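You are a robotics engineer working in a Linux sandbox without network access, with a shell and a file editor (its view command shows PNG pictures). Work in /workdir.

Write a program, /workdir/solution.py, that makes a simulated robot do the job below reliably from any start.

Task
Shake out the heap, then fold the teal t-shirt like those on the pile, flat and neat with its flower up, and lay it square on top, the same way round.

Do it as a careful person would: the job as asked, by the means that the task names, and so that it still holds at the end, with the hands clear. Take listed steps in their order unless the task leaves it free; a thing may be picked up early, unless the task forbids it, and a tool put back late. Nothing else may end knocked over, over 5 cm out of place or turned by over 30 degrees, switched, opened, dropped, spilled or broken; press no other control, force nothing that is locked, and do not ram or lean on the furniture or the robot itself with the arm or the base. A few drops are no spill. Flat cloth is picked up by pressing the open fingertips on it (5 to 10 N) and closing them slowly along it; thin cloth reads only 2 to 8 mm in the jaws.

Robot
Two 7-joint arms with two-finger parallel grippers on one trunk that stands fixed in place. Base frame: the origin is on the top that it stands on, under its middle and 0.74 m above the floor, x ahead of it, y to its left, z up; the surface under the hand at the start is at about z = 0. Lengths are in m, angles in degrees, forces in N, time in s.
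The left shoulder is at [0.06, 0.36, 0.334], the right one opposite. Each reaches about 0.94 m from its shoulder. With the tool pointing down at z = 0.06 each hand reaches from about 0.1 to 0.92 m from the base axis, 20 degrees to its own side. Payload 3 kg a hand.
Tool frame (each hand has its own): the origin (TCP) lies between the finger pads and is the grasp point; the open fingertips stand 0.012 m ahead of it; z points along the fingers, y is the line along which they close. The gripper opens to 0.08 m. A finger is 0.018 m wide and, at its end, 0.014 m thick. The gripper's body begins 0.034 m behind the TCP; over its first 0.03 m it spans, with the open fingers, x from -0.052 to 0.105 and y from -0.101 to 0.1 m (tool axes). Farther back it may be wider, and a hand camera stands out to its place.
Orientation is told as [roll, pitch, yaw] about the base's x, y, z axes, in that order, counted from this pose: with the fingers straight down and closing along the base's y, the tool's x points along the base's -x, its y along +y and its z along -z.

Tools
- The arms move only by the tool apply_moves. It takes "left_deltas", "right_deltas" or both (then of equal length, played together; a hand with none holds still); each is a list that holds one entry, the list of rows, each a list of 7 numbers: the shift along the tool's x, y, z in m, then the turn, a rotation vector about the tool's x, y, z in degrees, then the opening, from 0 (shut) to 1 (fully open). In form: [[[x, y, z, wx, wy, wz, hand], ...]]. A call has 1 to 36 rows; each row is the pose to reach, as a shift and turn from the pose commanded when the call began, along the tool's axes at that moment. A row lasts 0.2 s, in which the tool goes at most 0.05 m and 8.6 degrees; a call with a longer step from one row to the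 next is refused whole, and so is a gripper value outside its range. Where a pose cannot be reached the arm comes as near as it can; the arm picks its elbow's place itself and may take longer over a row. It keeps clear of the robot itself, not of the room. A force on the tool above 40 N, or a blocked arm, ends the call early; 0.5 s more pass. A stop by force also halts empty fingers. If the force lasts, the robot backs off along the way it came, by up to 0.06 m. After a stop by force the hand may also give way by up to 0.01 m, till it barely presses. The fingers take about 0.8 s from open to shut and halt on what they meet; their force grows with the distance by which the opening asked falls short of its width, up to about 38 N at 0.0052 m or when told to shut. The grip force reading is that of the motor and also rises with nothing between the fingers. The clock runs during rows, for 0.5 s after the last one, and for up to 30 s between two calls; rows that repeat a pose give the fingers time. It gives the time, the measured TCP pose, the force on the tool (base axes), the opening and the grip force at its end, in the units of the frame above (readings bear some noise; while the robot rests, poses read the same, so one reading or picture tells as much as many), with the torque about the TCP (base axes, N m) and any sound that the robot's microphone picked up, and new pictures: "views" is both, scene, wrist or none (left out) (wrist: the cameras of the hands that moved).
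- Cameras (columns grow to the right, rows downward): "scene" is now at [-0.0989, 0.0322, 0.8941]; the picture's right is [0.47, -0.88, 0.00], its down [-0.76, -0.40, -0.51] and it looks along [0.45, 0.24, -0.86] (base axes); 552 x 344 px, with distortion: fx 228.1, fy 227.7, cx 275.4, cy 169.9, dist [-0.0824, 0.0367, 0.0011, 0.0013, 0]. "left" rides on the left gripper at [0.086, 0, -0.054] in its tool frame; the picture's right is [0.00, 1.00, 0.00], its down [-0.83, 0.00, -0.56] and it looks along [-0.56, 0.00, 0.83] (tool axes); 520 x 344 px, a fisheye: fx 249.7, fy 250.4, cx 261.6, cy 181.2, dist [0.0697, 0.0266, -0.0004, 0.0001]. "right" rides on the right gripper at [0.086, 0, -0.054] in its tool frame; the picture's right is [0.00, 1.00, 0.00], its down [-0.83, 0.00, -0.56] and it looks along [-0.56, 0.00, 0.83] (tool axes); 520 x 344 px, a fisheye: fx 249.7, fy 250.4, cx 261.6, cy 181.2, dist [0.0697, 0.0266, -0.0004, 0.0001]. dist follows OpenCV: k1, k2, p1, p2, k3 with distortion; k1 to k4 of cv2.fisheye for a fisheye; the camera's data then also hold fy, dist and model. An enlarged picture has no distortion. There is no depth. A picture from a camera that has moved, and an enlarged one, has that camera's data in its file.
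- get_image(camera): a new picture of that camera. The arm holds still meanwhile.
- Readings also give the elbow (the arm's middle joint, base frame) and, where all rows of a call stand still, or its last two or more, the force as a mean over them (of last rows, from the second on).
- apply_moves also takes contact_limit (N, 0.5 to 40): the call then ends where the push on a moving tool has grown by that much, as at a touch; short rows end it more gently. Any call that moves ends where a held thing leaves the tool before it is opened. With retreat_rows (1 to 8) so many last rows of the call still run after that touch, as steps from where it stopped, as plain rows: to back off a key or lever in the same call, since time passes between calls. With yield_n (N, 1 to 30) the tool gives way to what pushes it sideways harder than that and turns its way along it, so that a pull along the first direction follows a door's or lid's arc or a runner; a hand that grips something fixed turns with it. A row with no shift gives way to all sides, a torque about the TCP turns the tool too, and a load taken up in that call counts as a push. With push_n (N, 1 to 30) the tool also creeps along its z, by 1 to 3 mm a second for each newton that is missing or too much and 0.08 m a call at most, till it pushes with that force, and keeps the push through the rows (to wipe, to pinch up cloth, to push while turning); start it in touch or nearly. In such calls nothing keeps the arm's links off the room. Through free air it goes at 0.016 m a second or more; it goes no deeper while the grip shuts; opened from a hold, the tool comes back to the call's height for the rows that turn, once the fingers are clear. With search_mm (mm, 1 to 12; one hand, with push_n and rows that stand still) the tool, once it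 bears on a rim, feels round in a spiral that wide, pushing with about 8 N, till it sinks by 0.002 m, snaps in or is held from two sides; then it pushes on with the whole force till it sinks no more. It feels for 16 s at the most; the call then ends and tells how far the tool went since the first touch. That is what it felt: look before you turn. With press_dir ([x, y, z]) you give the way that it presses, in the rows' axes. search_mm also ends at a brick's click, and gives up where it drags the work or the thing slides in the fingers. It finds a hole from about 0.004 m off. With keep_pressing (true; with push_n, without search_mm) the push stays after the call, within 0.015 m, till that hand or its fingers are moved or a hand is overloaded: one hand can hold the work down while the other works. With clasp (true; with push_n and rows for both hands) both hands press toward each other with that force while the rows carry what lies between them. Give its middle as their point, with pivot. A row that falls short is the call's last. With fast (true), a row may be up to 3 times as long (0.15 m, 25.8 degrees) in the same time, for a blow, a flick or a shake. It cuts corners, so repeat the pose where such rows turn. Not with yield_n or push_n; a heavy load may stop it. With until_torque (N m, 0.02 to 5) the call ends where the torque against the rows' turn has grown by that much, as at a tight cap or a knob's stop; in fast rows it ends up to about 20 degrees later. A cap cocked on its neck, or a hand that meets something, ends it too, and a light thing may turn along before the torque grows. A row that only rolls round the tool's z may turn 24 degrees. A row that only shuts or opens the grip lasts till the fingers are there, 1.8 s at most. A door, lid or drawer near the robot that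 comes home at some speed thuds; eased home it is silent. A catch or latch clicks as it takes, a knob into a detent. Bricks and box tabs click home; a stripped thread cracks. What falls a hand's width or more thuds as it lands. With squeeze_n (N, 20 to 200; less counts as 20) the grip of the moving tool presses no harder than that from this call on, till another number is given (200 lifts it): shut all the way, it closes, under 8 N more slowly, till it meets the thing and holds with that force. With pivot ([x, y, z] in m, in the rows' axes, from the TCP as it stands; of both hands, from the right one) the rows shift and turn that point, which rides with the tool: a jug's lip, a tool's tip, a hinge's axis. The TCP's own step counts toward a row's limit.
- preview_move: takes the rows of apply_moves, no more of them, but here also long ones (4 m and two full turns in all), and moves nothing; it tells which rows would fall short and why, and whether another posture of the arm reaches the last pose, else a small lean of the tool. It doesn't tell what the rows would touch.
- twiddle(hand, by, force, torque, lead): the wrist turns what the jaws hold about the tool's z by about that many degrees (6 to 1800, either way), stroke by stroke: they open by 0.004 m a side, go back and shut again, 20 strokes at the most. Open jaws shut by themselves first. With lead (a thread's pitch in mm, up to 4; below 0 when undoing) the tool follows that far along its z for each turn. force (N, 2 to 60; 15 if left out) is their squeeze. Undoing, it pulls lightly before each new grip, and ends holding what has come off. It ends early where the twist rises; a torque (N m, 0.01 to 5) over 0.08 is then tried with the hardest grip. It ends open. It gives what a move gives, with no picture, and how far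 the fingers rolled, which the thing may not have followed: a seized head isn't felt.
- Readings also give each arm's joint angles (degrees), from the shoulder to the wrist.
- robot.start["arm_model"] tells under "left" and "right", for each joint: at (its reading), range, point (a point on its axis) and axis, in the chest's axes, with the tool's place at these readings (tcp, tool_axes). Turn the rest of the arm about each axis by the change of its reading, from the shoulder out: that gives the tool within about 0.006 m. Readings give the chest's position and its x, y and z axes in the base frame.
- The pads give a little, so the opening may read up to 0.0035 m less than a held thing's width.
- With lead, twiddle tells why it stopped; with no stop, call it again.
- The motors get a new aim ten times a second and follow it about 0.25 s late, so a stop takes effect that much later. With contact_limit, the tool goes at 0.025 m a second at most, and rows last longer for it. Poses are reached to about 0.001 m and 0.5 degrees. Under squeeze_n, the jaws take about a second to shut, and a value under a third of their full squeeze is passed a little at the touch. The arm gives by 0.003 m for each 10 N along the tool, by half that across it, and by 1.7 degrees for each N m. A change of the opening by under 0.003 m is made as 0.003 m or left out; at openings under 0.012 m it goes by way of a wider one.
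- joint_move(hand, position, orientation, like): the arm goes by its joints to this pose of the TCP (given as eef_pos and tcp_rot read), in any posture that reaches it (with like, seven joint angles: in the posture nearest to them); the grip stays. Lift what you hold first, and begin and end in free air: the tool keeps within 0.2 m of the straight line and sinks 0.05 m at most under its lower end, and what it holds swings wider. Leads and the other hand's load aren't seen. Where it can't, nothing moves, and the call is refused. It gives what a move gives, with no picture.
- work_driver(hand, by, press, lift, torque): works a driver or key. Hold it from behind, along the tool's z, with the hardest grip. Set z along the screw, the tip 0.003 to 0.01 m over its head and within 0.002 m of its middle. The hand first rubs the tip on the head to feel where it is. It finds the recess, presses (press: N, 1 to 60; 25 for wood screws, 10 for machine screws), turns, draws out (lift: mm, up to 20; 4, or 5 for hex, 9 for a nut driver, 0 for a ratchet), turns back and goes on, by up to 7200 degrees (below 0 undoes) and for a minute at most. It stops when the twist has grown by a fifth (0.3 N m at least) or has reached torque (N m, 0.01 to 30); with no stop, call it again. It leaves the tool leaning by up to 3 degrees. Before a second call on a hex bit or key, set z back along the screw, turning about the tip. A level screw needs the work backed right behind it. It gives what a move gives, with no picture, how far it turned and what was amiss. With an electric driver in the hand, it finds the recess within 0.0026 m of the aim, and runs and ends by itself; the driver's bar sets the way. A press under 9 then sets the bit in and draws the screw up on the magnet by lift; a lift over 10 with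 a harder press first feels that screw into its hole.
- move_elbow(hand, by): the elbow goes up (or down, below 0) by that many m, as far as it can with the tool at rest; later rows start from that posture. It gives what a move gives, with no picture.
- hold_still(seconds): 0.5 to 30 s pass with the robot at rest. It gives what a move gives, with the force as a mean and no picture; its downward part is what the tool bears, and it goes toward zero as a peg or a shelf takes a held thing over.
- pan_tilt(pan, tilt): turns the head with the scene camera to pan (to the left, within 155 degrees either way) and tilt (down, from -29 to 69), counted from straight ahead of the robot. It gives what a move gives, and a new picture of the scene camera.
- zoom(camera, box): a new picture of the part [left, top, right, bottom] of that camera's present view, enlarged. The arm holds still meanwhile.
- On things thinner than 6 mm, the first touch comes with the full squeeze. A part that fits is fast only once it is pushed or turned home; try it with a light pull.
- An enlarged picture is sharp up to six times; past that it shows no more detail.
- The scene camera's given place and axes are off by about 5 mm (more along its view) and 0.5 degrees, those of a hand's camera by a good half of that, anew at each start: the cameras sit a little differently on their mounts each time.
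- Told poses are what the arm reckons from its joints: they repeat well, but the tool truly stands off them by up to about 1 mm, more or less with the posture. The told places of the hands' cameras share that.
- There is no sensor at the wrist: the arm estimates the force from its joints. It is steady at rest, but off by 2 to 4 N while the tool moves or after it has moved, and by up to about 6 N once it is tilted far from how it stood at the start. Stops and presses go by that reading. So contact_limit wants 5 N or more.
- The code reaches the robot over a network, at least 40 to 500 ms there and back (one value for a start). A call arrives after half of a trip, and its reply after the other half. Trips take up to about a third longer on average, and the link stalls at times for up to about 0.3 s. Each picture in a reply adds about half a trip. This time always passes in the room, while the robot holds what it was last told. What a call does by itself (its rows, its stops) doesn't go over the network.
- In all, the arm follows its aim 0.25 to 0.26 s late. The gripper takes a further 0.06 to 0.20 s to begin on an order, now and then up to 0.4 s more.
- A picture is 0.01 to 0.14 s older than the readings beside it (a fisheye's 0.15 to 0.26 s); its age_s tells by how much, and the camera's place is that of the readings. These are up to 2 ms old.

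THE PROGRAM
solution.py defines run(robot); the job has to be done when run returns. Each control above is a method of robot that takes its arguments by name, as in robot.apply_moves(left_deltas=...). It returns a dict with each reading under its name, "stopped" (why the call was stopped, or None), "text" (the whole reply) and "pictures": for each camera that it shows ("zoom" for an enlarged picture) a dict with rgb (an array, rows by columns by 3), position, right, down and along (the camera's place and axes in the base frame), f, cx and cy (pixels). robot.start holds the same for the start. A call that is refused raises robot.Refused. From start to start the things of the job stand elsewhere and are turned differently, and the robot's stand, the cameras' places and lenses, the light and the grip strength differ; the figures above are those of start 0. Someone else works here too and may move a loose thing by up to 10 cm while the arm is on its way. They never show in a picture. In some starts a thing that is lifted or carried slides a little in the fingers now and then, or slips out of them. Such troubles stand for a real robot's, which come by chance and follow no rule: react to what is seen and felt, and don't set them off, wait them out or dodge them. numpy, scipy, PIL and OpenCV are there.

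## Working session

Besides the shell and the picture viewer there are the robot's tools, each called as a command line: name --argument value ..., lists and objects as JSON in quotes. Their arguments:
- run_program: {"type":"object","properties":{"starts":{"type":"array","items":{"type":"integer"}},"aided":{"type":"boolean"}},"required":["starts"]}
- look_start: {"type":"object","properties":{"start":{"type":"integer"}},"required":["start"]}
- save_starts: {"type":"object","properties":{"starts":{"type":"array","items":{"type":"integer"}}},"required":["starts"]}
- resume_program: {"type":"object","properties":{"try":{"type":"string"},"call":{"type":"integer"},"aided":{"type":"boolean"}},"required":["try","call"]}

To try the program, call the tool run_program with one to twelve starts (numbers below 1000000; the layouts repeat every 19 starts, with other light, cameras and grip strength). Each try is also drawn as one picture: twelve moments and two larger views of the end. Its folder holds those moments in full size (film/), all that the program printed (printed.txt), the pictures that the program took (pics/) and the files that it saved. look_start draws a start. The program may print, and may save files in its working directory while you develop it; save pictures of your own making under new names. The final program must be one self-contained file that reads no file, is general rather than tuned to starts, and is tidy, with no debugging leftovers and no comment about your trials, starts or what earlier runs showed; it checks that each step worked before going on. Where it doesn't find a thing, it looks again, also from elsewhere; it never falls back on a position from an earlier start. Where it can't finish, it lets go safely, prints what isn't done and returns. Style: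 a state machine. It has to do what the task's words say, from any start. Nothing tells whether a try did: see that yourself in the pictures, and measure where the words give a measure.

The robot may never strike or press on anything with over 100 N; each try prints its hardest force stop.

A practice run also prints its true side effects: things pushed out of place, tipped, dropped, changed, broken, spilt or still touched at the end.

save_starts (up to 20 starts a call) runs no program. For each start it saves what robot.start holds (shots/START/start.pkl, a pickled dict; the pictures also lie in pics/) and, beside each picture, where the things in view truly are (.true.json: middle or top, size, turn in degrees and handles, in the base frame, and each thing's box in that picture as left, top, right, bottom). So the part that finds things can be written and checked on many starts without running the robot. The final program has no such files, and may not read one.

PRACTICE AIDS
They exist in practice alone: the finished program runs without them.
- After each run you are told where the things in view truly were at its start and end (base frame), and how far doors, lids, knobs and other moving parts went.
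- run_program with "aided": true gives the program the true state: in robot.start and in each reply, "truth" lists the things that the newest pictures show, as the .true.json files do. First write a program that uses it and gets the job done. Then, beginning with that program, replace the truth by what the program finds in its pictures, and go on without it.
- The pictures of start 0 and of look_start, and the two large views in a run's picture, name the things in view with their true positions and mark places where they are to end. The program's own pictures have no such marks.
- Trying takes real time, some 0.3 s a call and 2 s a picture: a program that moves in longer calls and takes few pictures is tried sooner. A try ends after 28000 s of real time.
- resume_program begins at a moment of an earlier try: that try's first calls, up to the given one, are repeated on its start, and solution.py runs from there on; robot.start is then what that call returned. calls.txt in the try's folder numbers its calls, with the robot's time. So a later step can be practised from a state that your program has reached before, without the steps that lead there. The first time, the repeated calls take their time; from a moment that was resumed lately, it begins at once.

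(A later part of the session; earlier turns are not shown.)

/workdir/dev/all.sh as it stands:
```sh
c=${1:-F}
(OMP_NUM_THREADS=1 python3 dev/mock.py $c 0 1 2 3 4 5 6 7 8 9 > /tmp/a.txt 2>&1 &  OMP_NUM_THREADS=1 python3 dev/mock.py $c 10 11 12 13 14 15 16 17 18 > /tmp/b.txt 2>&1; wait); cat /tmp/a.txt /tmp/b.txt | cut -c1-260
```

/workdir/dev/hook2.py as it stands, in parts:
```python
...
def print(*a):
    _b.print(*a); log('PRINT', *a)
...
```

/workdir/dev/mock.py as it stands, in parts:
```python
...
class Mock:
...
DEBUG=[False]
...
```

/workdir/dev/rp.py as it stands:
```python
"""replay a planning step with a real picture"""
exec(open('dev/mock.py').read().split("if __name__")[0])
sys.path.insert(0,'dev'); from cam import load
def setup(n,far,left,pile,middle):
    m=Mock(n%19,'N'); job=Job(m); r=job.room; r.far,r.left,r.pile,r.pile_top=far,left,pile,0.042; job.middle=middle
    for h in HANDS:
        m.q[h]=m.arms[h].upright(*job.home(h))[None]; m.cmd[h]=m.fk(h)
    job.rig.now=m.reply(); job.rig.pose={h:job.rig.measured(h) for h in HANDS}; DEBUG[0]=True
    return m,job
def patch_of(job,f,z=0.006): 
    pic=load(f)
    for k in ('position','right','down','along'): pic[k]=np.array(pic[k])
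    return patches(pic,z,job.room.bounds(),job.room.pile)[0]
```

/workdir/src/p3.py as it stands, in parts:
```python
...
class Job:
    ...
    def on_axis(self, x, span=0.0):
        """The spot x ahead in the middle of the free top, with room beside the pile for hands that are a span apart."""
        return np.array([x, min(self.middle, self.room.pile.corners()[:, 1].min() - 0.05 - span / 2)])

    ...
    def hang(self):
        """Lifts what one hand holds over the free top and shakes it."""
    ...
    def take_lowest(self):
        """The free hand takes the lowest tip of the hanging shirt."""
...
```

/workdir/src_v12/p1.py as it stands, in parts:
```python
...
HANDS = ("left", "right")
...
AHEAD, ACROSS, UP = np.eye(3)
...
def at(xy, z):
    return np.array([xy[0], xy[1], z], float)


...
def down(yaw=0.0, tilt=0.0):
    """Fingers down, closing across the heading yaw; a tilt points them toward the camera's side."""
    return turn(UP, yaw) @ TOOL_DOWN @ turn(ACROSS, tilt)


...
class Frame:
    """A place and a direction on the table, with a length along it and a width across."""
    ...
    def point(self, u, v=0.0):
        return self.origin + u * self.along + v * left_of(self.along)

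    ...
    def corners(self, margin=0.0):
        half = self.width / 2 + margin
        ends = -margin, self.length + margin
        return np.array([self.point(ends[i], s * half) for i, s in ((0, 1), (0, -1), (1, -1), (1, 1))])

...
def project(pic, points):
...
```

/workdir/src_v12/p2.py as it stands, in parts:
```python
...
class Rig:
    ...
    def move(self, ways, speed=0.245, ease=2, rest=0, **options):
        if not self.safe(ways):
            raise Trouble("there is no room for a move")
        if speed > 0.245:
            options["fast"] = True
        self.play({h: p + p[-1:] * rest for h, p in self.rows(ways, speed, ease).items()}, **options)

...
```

```bash
cd /workdir && sh dev/all.sh F 2>&1 | grep -v release | cut -c1-230
```

```text
0 F turned 4 9 ok t=276 calls=144 middle=0.00 top=0.042 {'arms': (0.025, 'spread_by_hem'), 'wall': (0.018, 'fold_side'), 'q6': (9.0, 'survey'), 'gnd': (0.012, 'fold_side'), 'own': (0.07, 'turn_over')}
1 F turned 4 7 ok t=274 calls=145 middle=0.00 top=0.042 {'arms': (0.016, 'fold_side'), 'wall': (0.019, 'fold_side'), 'q6': (8.968, 'fold_side'), 'gnd': (0.01, 'fold_half'), 'own': (0.069, 'turn_over')}
2 F turned 4 9 ok t=277 calls=145 middle=0.00 top=0.042 {'arms': (0.025, 'spread_by_hem'), 'wall': (0.018, 'fold_side'), 'q6': (5.184, 'spread_by_hem'), 'gnd': (0.012, 'fold_side'), 'own': (0.063, 'turn_over')}
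3 F turned 4 6 ok t=275 calls=145 middle=0.00 top=0.042 {'arms': (0.016, 'fold_side'), 'wall': (0.019, 'fold_side'), 'q6': (8.958, 'fold_side'), 'gnd': (0.012, 'fold_side'), 'own': (0.069, 'turn_over')}
4 F turned 4 5 ok t=283 calls=148 middle=0.00 top=0.042 {'arms': (0.02, 'fold_side'), 'wall': (0.017, 'fold_side'), 'q6': (6.594, 'fold_side'), 'gnd': (0.011, 'fold_half'), 'own': (0.042, 'fold_side')}
5 F turned 4 6 ok t=275 calls=144 middle=0.00 top=0.042 {'arms': (0.018, 'fold_side'), 'wall': (0.019, 'fold_side'), 'q6': (7.92, 'fold_side'), 'gnd': (0.012, 'fold_side'), 'own': (0.069, 'turn_over')}
6 F turned 4 10 ok t=288 calls=151 middle=-0.16 top=0.042 {'arms': (0.02, 'turn_over'), 'wall': (-0.001, 'survey'), 'q6': (4.06, 'fold_side'), 'gnd': (0.007, 'fold_side'), 'own': (0.033, 'tow')}
7 F turned 4 11 ok t=288 calls=153 middle=-0.19 top=0.042 {'arms': (0.026, 'turn_over'), 'wall': (0.022, 'fold_side'), 'q6': (-0.475, 'fold_side'), 'gnd': (0.016, 'spread_by_sleeves'), 'own': (0.023, 'fold_side')}
8 F turned 4 6 ok t=282 calls=145 middle=0.00 top=0.042 {'arms': (0.018, 'spread_by_hem'), 'wall': (-0.008, 'survey'), 'q6': (4.334, 'spread_by_hem'), 'gnd': (0.011, 'fold_half'), 'own': (0.043, 'fold_side')}
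9 F turned 4 9 ok t=284 calls=149 middle=-0.14 top=0.042 {'arms': (0.025, 'turn_over'), 'wall': (0.018, 'fold_side'), 'q6': (6.233, 'fold_side'), 'gnd': (0.005, 'spread_by_sleeves'), 'own': (0.04, 'fold_side')}
10 F turned 4 9 ok t=287 calls=149 middle=-0.20 top=0.042 {'arms': (0.026, 'fold_side'), 'wall': (0.022, 'fold_side'), 'q6': (-1.498, 'fold_side'), 'gnd': (0.005, 'fold_side'), 'own': (0.045, 'turn_over')}
11 F turned 4 7 ok t=274 calls=145 middle=0.00 top=0.042 {'arms': (0.017, 'fold_side'), 'wall': (0.019, 'fold_side'), 'q6': (8.988, 'fold_side'), 'gnd': (0.01, 'fold_half'), 'own': (0.069, 'turn_over')}
12 F turned 4 8 ok t=281 calls=147 middle=-0.15 top=0.042 {'arms': (0.026, 'fold_side'), 'wall': (0.015, 'turn_over'), 'q6': (1.512, 'fold_side'), 'gnd': (0.005, 'fold_side'), 'own': (0.018, 'fold_side')}
13 F turned 4 7 ok t=275 calls=145 middle=0.00 top=0.042 {'arms': (0.016, 'fold_side'), 'wall': (0.018, 'fold_side'), 'q6': (9.0, 'survey'), 'gnd': (0.013, 'fold_side'), 'own': (0.069, 'turn_over')}
14 F turned 4 10 ok t=285 calls=149 middle=-0.16 top=0.042 {'arms': (0.02, 'fold_side'), 'wall': (0.018, 'fold_side'), 'q6': (3.45, 'fold_side'), 'gnd': (0.005, 'turn_over'), 'own': (0.049, 'tow')}
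15 F turned 4 7 ok t=284 calls=150 middle=0.00 top=0.042 {'arms': (0.019, 'spread_by_hem'), 'wall': (0.017, 'fold_side'), 'q6': (6.62, 'fold_side'), 'gnd': (0.011, 'fold_half'), 'own': (0.059, 'turn_over')}
16 F turned 4 9 ok t=284 calls=147 middle=-0.20 top=0.042 {'arms': (0.024, 'fold_side'), 'wall': (0.018, 'fold_side'), 'q6': (-0.894, 'fold_side'), 'gnd': (0.005, 'spread_by_hem'), 'own': (0.047, 'turn_over')}
17 F turned 4 5 ok t=274 calls=143 middle=0.00 top=0.042 {'arms': (0.022, 'turn_over'), 'wall': (0.016, 'survey'), 'q6': (4.395, 'fold_side'), 'gnd': (0.017, 'fold_side'), 'own': (0.052, 'turn_over')}
18 F turned 4 10 ok t=278 calls=146 middle=0.00 top=0.042 {'arms': (0.025, 'spread_by_hem'), 'wall': (0.018, 'fold_side'), 'q6': (5.156, 'spread_by_hem'), 'gnd': (0.01, 'fold_half'), 'own': (0.063, 'turn_over')}
```

```bash
cd /workdir && for r in 045_start100 045_start101 045_start102 045_start103 045_start108 045_start110 044_start87 044_start94; do echo == $r; awk '/STATE check_stack/{f=1} f&&/STATE recover/{g=1} g' runs/$r/log.txt | grep -v "TRUE\|^#" | cut -c1-170; done; awk '/STATE check_stack/{f=1} f&&/STATE recover/{g=1} g' runs/045_start100/log.txt | grep -v TRUE | cut -c1-170
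```

```text
== 045_start100
STATE recover after call 137 wall 1972
   PILE [[[0.249, 0.573, 0.031], -59.0], [[0.262, 0.572, 0.01], -66.0]]
   as_folded None [0.221, 0.533] 44.892 0.047
   PILE [[[0.249, 0.573, 0.031], -59.0], [[0.262, 0.572, 0.01], -66.0]]
   as_folded None [0.22, 0.533] 42.844 0.045
STATE grab after call 144 wall 1988
   PILE [[[0.249, 0.573, 0.031], -59.0], [[0.262, 0.572, 0.01], -66.0]]
   PILE [[[0.249, 0.573, 0.031], -59.0], [[0.262, 0.572, 0.01], -66.0]]
   PILE [[[0.249, 0.573, 0.031], -59.0], [[0.262, 0.572, 0.01], -66.0]]
   pinch {'left': [[0.262, 0.549, 0.057], 0.0, [-0.5, 0.0, -0.866]]}
STATE hang after call 158 wall 2171
DEV STOP
PRINT The shirt lies folded on the pile.
== 045_start101
STATE recover after call 173 wall 3070
   PILE [[[0.2, 0.158, 0.031], -92.0], [[0.213, 0.163, 0.01], -98.0]]
   as_folded None [0.158, 0.181] 45.056 0.05
   PILE [[[0.2, 0.158, 0.031], -92.0], [[0.213, 0.163, 0.01], -98.0]]
   as_folded None [0.16, 0.182] 42.967 0.049
STATE grab after call 180 wall 3285
   PILE [[[0.2, 0.158, 0.031], -92.0], [[0.213, 0.163, 0.01], -98.0]]
   PILE [[[0.2, 0.158, 0.031], -92.0], [[0.213, 0.163, 0.01], -98.0]]
   PILE [[[0.2, 0.158, 0.031], -92.0], [[0.213, 0.163, 0.01], -98.0]]
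   PILE [[[0.2, 0.158, 0.031], -92.0], [[0.213, 0.163, 0.01], -98.0]]
   pinch {'right': [[0.209, 0.171, 0.057], -30.0, [-0.557, 0.321, -0.766]]}
STATE hang after call 197 wall 3771
   PILE [[[0.2, 0.158, 0.031], -92.0], [[0.213, 0.163, 0.01], -98.0]]
DEV STOP
PRINT The shirt lies folded on the pile.
== 045_start102
STATE recover after call 162 wall 2377
   PILE [[[0.212, 0.151, 0.031], -72.0], [[0.221, 0.161, 0.01], -75.0]]
   as_folded None [0.158, 0.168] 50.415 0.047
   PILE [[[0.212, 0.151, 0.031], -72.0], [[0.221, 0.161, 0.01], -75.0]]
   as_folded Frame([0.085, 0.124] 19deg 0.244x0.213) [0.16, 0.168] 46.874 0.046
   as_folded Frame([0.085, 0.124] 19deg 0.244x0.213) [0.16, 0.168] 46.874 0.046
STATE grab after call 169 wall 2394
   PILE [[[0.212, 0.151, 0.031], -72.0], [[0.221, 0.161, 0.01], -75.0]]
   PILE [[[0.212, 0.151, 0.031], -72.0], [[0.221, 0.161, 0.01], -75.0]]
   PILE [[[0.212, 0.151, 0.031], -72.0], [[0.221, 0.161, 0.01], -75.0]]
   pinch {'right': [[0.2, 0.164, 0.057], -30.0, [-0.557, 0.321, -0.766]]}
STATE hang after call 183 wall 2501
   PILE [[[0.212, 0.151, 0.031], -72.0], [[0.221, 0.161, 0.01], -75.0]]
DEV STOP
PRINT The shirt lies folded on the pile.
== 045_start103
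STATE recover after call 124 wall 1740
   PILE [[[0.169, 0.548, 0.031], -83.0], [[0.193, 0.573, 0.01], -89.0]]
   as_folded Frame([0.053, 0.544] 12deg 0.241x0.224) [0.143, 0.56] 52.117 0.047
   as_folded Frame([0.053, 0.544] 12deg 0.241x0.224) [0.143, 0.56] 52.117 0.047
STATE grab after call 128 wall 1749
   PILE [[[0.169, 0.548, 0.031], -83.0], [[0.193, 0.573, 0.01], -89.0]]
   PILE [[[0.169, 0.548, 0.031], -83.0], [[0.193, 0.573, 0.01], -89.0]]
   pinch {'left': [[0.171, 0.568, 0.057], 30.0, [-0.557, -0.321, -0.766]]}
STATE hang after call 142 wall 1956
DEV STOP
PRINT The shirt lies folded on the pile.
== 045_start108
STATE recover after call 171 wall 2559
   PILE [[[0.174, 0.549, 0.031], -93.0], [[0.193, 0.56, 0.01], -98.0]]
   as_folded Frame([0.062, 0.567] 0deg 0.238x0.215) [0.144, 0.56] 48.404 0.044
   as_folded Frame([0.062, 0.567] 0deg 0.238x0.215) [0.144, 0.56] 48.404 0.044
STATE grab after call 175 wall 2570
   PILE [[[0.174, 0.549, 0.031], -93.0], [[0.193, 0.56, 0.01], -98.0]]
   PILE [[[0.174, 0.549, 0.031], -93.0], [[0.193, 0.56, 0.01], -98.0]]
   pinch {'left': [[0.182, 0.568, 0.057], 30.0, [-0.557, -0.321, -0.766]]}
STATE hang after call 189 wall 2834
DEV STOP
PRINT The shirt lies folded on the pile.
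== 045_start110
STATE recover after call 135 wall 1889
   PILE [[[0.101, 0.57, 0.031], -120.0], [[0.113, 0.575, 0.01], -123.0]]
   as_folded Frame([-0.008, 0.643] -26deg 0.240x0.216) [0.062, 0.602] 51.153 0.046
   as_folded Frame([-0.008, 0.643] -26deg 0.240x0.216) [0.062, 0.602] 51.153 0.046
STATE grab after call 139 wall 1897
   PILE [[[0.101, 0.57, 0.031], -120.0], [[0.113, 0.575, 0.01], -123.0]]
   PILE [[[0.101, 0.57, 0.031], -120.0], [[0.113, 0.575, 0.01], -123.0]]
   pinch {'left': [[0.1, 0.59, 0.057], 30.0, [-0.557, -0.321, -0.766]]}
STATE hang after call 153 wall 2114
DEV STOP
PRINT The shirt lies folded on the pile.
== 044_start87
STATE recover after call 122 wall 2124
   PILE [[[0.248, 0.52, 0.031], -97.0], [[0.258, 0.516, 0.01], -99.0]]
   as_folded Frame([0.118, 0.543] -14deg 0.259x0.228) [0.213, 0.517] 54.917 0.049
   as_folded Frame([0.118, 0.543] -14deg 0.259x0.228) [0.213, 0.517] 54.917 0.049
STATE grab after call 126 wall 2133
   PILE [[[0.248, 0.52, 0.031], -97.0], [[0.258, 0.516, 0.01], -99.0]]
   PILE [[[0.248, 0.52, 0.031], -97.0], [[0.258, 0.516, 0.01], -99.0]]
   PILE [[[0.248, 0.52, 0.031], -97.0], [[0.258, 0.516, 0.01], -99.0]]
   pinch {'left': [[0.243, 0.511, 0.057], 0.0, [-0.643, 0.0, -0.766]]}
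STATE hang after call 140 wall 2242
DEV STOP
PRINT The shirt lies folded on the pile.
== 044_start94
STATE recover after call 116 wall 2228
   PILE [[[0.251, 0.513, 0.031], -107.0], [[0.26, 0.514, 0.01], -109.0]]
   as_folded Frame([0.117, 0.567] -26deg 0.258x0.233) [0.203, 0.52] 42.738 0.05
   as_folded Frame([0.117, 0.567] -26deg 0.258x0.233) [0.203, 0.52] 42.738 0.05
STATE grab after call 120 wall 2235
   PILE [[[0.251, 0.513, 0.031], -107.0], [[0.26, 0.514, 0.01], -109.0]]
   PILE [[[0.251, 0.513, 0.031], -107.0], [[0.26, 0.514, 0.01], -109.0]]
   PILE [[[0.251, 0.513, 0.031], -107.0], [[0.26, 0.514, 0.01], -109.0]]
   pinch {'left': [[0.233, 0.509, 0.057], 0.0, [-0.643, 0.0, -0.766]]}
STATE hang after call 134 wall 2405
DEV STOP
PRINT The shirt lies folded on the pile.
STATE recover after call 137 wall 1972
#138 apply n=1 t=299.5 w=1975 | l 0.421 0.340 0.358 F 0.4 -2.5 -0.2 w 0.0299 q -8 -35 10 148 6 67 -3 | r 0.420 -0.359 0.358 F 0.0 0.0 0.8 w 0.0302 q 6 -35 -5 148 -3 67 3
#139 apply n=5 t=301.3 w=1977 | l 0.314 0.520 0.283 F 3.1 -1.9 0.6 w 0.0796 q -17 -34 -5 157 -20 72 -42
   PILE [[[0.249, 0.573, 0.031], -59.0], [[0.262, 0.572, 0.01], -66.0]]
#141 apply n=4 t=303.1 w=1981 | l 0.421 0.339 0.358 F 1.0 -0.2 1.0 w 0.0796 q -8 -35 10 148 7 67 -3
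   as_folded None [0.221, 0.533] 44.892 0.047
#142 apply n=7 t=305.3 w=1984 | l 0.293 0.498 0.384 F 3.1 -1.6 -0.7 w 0.0796 q -6 -52 -7 154 -26 86 -67
   PILE [[[0.249, 0.573, 0.031], -59.0], [[0.262, 0.572, 0.01], -66.0]]
#144 apply n=6 t=307.4 w=1988 | l 0.421 0.340 0.358 F 1.3 -0.9 0.4 w 0.0796 q -8 -35 10 148 6 68 -3
   as_folded None [0.22, 0.533] 42.844 0.045
STATE grab after call 144 wall 1988
#148 apply n=7 t=315.0 w=1999 | l 0.293 0.498 0.366 F 2.3 -2.1 0.0 w 0.0796 q -7 -52 -7 157 -26 84 -66
   PILE [[[0.249, 0.573, 0.031], -59.0], [[0.262, 0.572, 0.01], -66.0]]
#150 apply n=6 t=317.1 w=2003 | l 0.421 0.340 0.358 F 0.5 -1.3 1.7 w 0.0796 q -8 -35 10 148 7 68 -3
#151 apply n=7 t=319.2 w=2005 | r 0.451 0.030 0.365 F 0.3 -1.0 -0.8 w 0.0799 q 27 14 18 93 1 95 16
   PILE [[[0.249, 0.573, 0.031], -59.0], [[0.262, 0.572, 0.01], -66.0]]
#153 apply n=7 t=321.8 w=2009 | r 0.420 -0.360 0.357 F 0.4 0.0 0.6 w 0.0799 q 6 -35 -6 148 -3 67 3
#154 apply n=6 t=323.9 w=2012 | l 0.262 0.550 0.198 F 3.0 -0.7 -0.2 w 0.0796 q -27 -19 -7 159 -20 68 -21
   PILE [[[0.249, 0.573, 0.031], -59.0], [[0.262, 0.572, 0.01], -66.0]]
   pinch {'left': [[0.262, 0.549, 0.057], 0.0, [-0.5, 0.0, -0.866]]}
#156 apply n=3 t=325.3 w=2015 | l 0.297 0.549 0.115 F 3.4 0.6 -0.5 w 0.0497 q -25 -1 -6 156 -19 53 -16
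#157 apply n=3 t=326.6 w=2024 | l 0.271 0.549 0.070 F 3.6 -0.8 2.1 w 0.0497 q -27 6 -8 159 -24 43 -14
#158 apply n=17 t=336.2 w=2171 | l 0.267 0.549 0.066 F 3.4 0.4 7.6 w 0.0065 q -27 6 -9 160 -24 42 -14
STATE hang after call 158 wall 2171
#159 apply n=17 t=340.4 w=2224 | l 0.449 -0.001 0.656 F 0.9 0.7 -0.4 w 0.0050 q 8 9 42 59 -6 114 17
#160 apply n=8 t=343.2 w=2255 | l 0.449 -0.001 0.657 F 1.3 -2.2 -0.5 w 0.0050 q 8 9 42 60 -6 113 17
DEV STOP
PRINT The shirt lies folded on the pile.
```

```bash
cd /workdir && python3 - <<'EOF'
import glob,cv2,numpy as np
ims=[]
for r in '045_start100 045_start101 045_start102 045_start103 045_start108 045_start110 044_start87 044_start94 045_start104 045_start105 045_start114 044_start98'.split():
    f=sorted(glob.glob(f'runs/{r}/pics/*_scene.png'))[-1]; im=cv2.imread(f); cv2.putText(im,r,(5,20),0,.6,(0,0,255),2); ims.append(im)
cv2.imwrite('pics/m.png',np.vstack([np.hstack(ims[i:i+3]) for i in range(0,12,3)]))
EOF
grep -l "STATE check_packet" runs/0[34]*/log.txt | while read f; do awk '/STATE check_packet/{f=1} f&&/STATE take_lowest/{g=1} g&&/^STATE/{printf "%s ",$2} END{if(g) print FILENAME}' $f; done
```

```text
(no output)
```

View /workdir/pics/m.png

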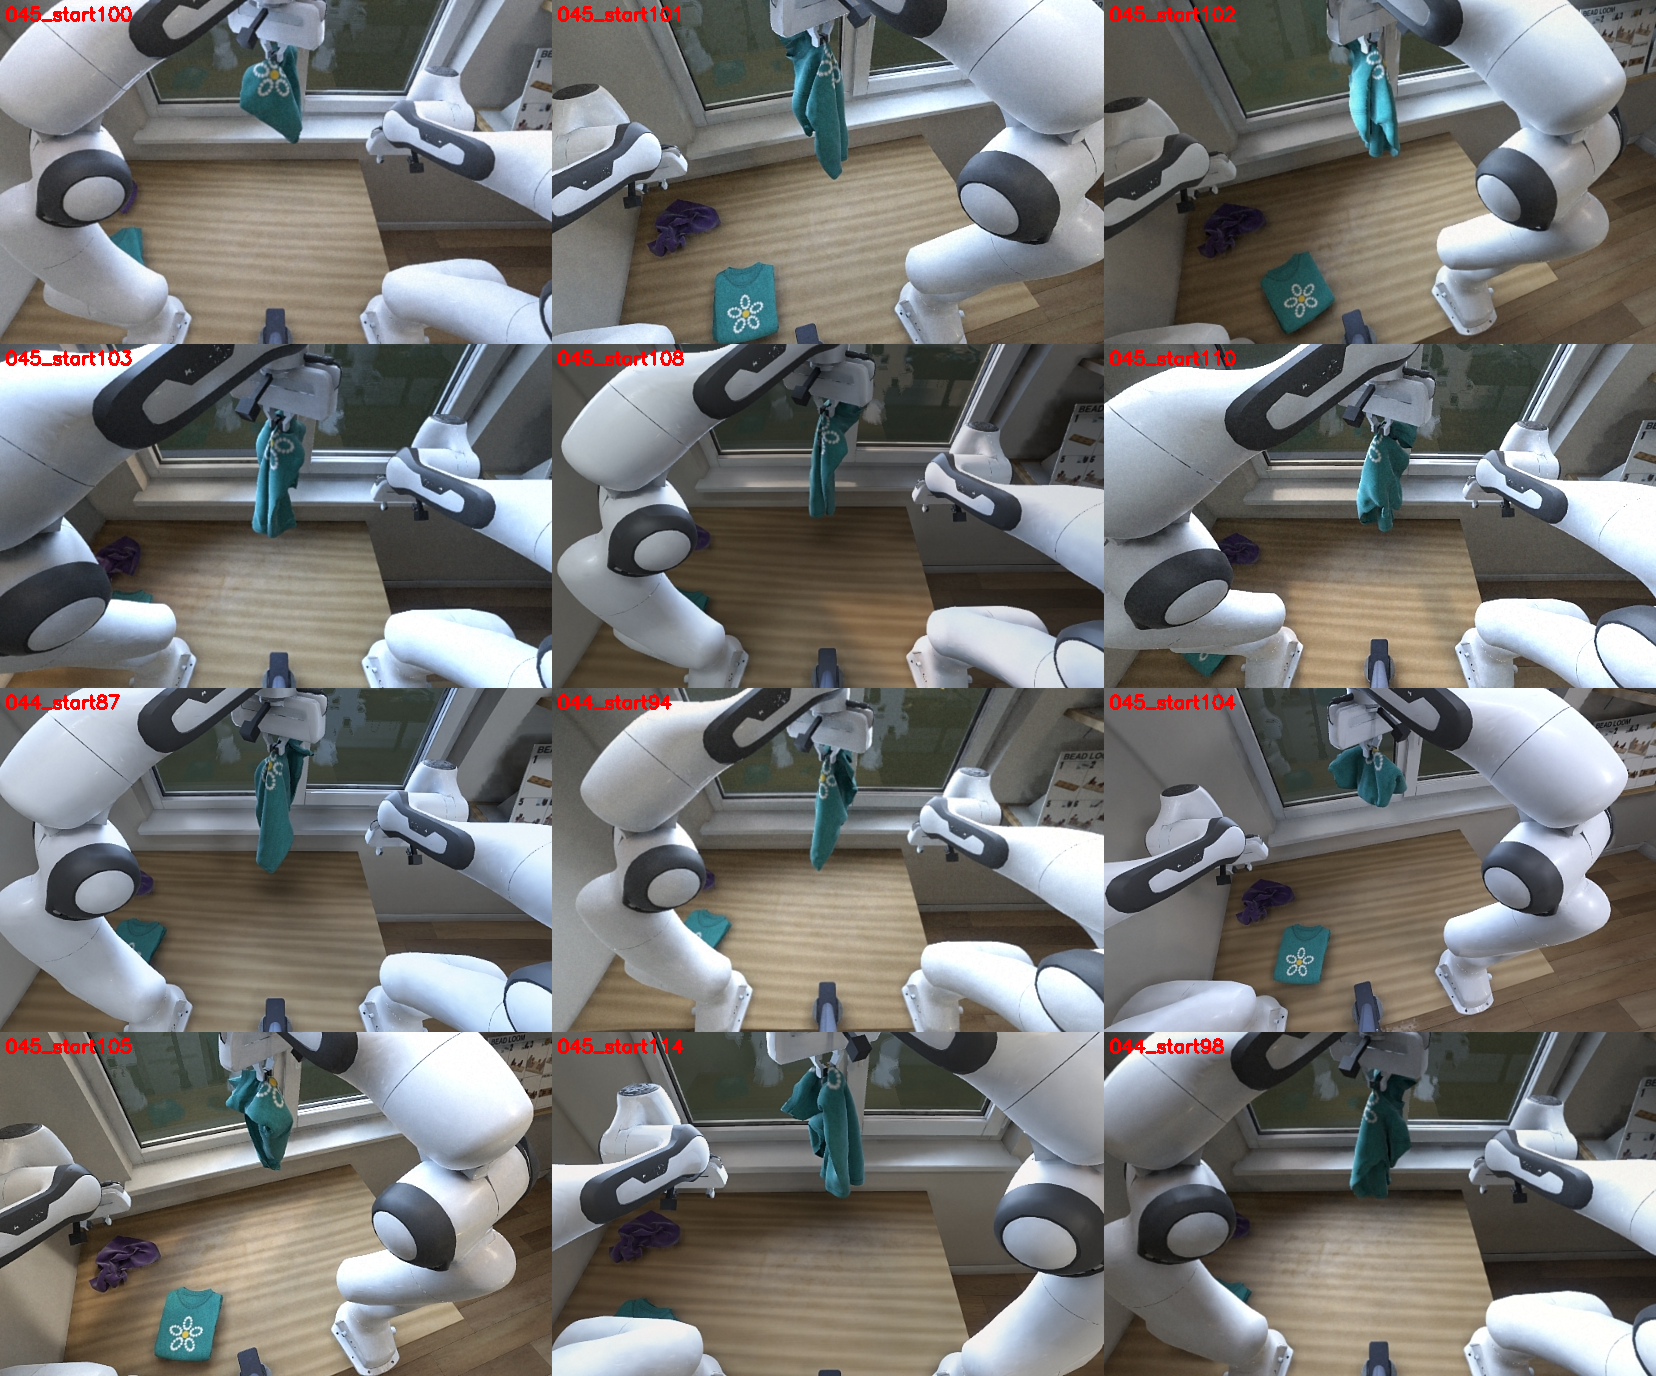

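```bash
cd /workdir && cat > dev/rt.py <<'EOF'
"""take_lowest with a short hang"""
exec(open('dev/rp.py').read())
G=globals()
for n in map(int,sys.argv[1:]):
  for hand in HANDS:
    out=[]
    for drop,dx,dy in ((0.09,0,0),(0.11,0.03,0.04),(0.11,-0.04,-0.04),(0.13,0,0.05),(0.13,0,-0.05),(0.15,0,0)):
        m0=Mock(n%19,'N'); pile=Frame(m0.pile.point(-0.005),m0.pile.along,0.222,0.182)
        m,job=setup(n,m0.far,m0.left,pile,min(0,pile.corners()[:,1].min()-.215)); DEBUG[0]=False
        G['hanging_outline']=lambda pic,grip: np.rint(project(pic,np.array([grip,grip-drop*UP,grip-0.1*ACROSS]))).astype(int)
        G['lowest_tip']=lambda sc,a,b,grip: grip+[dx,dy,-drop+0.022]
        job.rig.move({hand:[(at(job.on_axis(0.42),0.1),down(0),0.0)]}); job.holder=hand; job.hang(); m.state='x'
        try:
            s=job.take_lowest(); r=s.__name__; s(); out.append((drop,r,round(float(m.worst['x']['arms']),3)))
        except Trouble as e: out.append((drop,str(e)[:22]))
    print(n,hand,out,flush=True)
EOF
(OMP_NUM_THREADS=1 python3 dev/rt.py 0 4 > /tmp/a.txt 2>&1 & OMP_NUM_THREADS=1 python3 dev/rt.py 9 > /tmp/b.txt 2>&1; wait); cat /tmp/a.txt /tmp/b.txt | cut -c1-300; tail -3 runs/045_start104/log.txt | cut -c1-200; grep TRUE runs/045_start104/log.txt | tail -1;  grep TRUE runs/045_start100/log.txt | tail -1
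```

```text
0 left [(0.09, 'pass_over', 0.022), (0.11, 'pass_over', 0.033), (0.11, 'pass_over', 0.042), (0.13, 'pass_over', 0.042), (0.13, 'pass_over', 0.07), (0.15, 'pass_over', 0.068)]
0 right [(0.09, 'pass_over', 0.022), (0.11, 'pass_over', 0.059), (0.11, 'pass_over', 0.028), (0.13, 'pass_over', 0.07), (0.13, 'pass_over', 0.042), (0.15, 'pass_over', 0.068)]
4 left [(0.09, 'pass_over', 0.023), (0.11, 'pass_over', 0.033), (0.11, 'pass_over', 0.042), (0.13, 'pass_over', 0.043), (0.13, 'pass_over', 0.071), (0.15, 'pass_over', 0.069)]
4 right [(0.09, 'pass_over', 0.023), (0.11, 'pass_over', 0.06), (0.11, 'pass_over', 0.029), (0.13, 'pass_over', 0.071), (0.13, 'pass_over', 0.043), (0.15, 'pass_over', 0.069)]
9 left [(0.09, 'pass_over', 0.051), (0.11, 'pass_over', 0.059), (0.11, 'pass_over', 0.068), (0.13, 'pass_over', 0.062), (0.13, 'pass_over', 0.1), (0.15, 'pass_over', 0.091)]
9 right [(0.09, 'pass_over', 0.023), (0.11, 'pass_over', 0.06), (0.11, 'pass_over', 0.028), (0.13, 'pass_over', 0.071), (0.13, 'pass_over', 0.042), (0.15, 'pass_over', 0.068)]
   PILE [[[0.245, 0.2, 0.031], -106.0], [[0.255, 0.201, 0.01], -108.0]]
DEV STOP
PRINT The shirt lies folded on the pile.
#155 TRUE {"corners":[[0.361,-0.141,0.56],[0.403,-0.213,0.569],[0.571,-0.136,0.572],[0.486,-0.02,0.603]],"top_z":0.667,"own_corners":[[0.5,-0.067,0.585],[0.521,-0.082,0.595],[0.524,-0.128,0.588],[0.491,-0.084,0.608]],"lies_open":0.14,"neck":[0.532,-0.06,0.61]}
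#162 TRUE {"corners":[[0.409,-0.044,0.513],[0.5,-0.075,0.467],[0.549,-0.023,0.642],[0.401,0.08,0.557]],"top_z":0.669,"own_corners":[[0.518,-0.008,0.639],[0.491,-0.067,0.368],[0.505,-0.07,0.466],[0.461,0.004,0.593]],"lies_open":0.12,"neck":[0.534,-0.016,0.647]}
```

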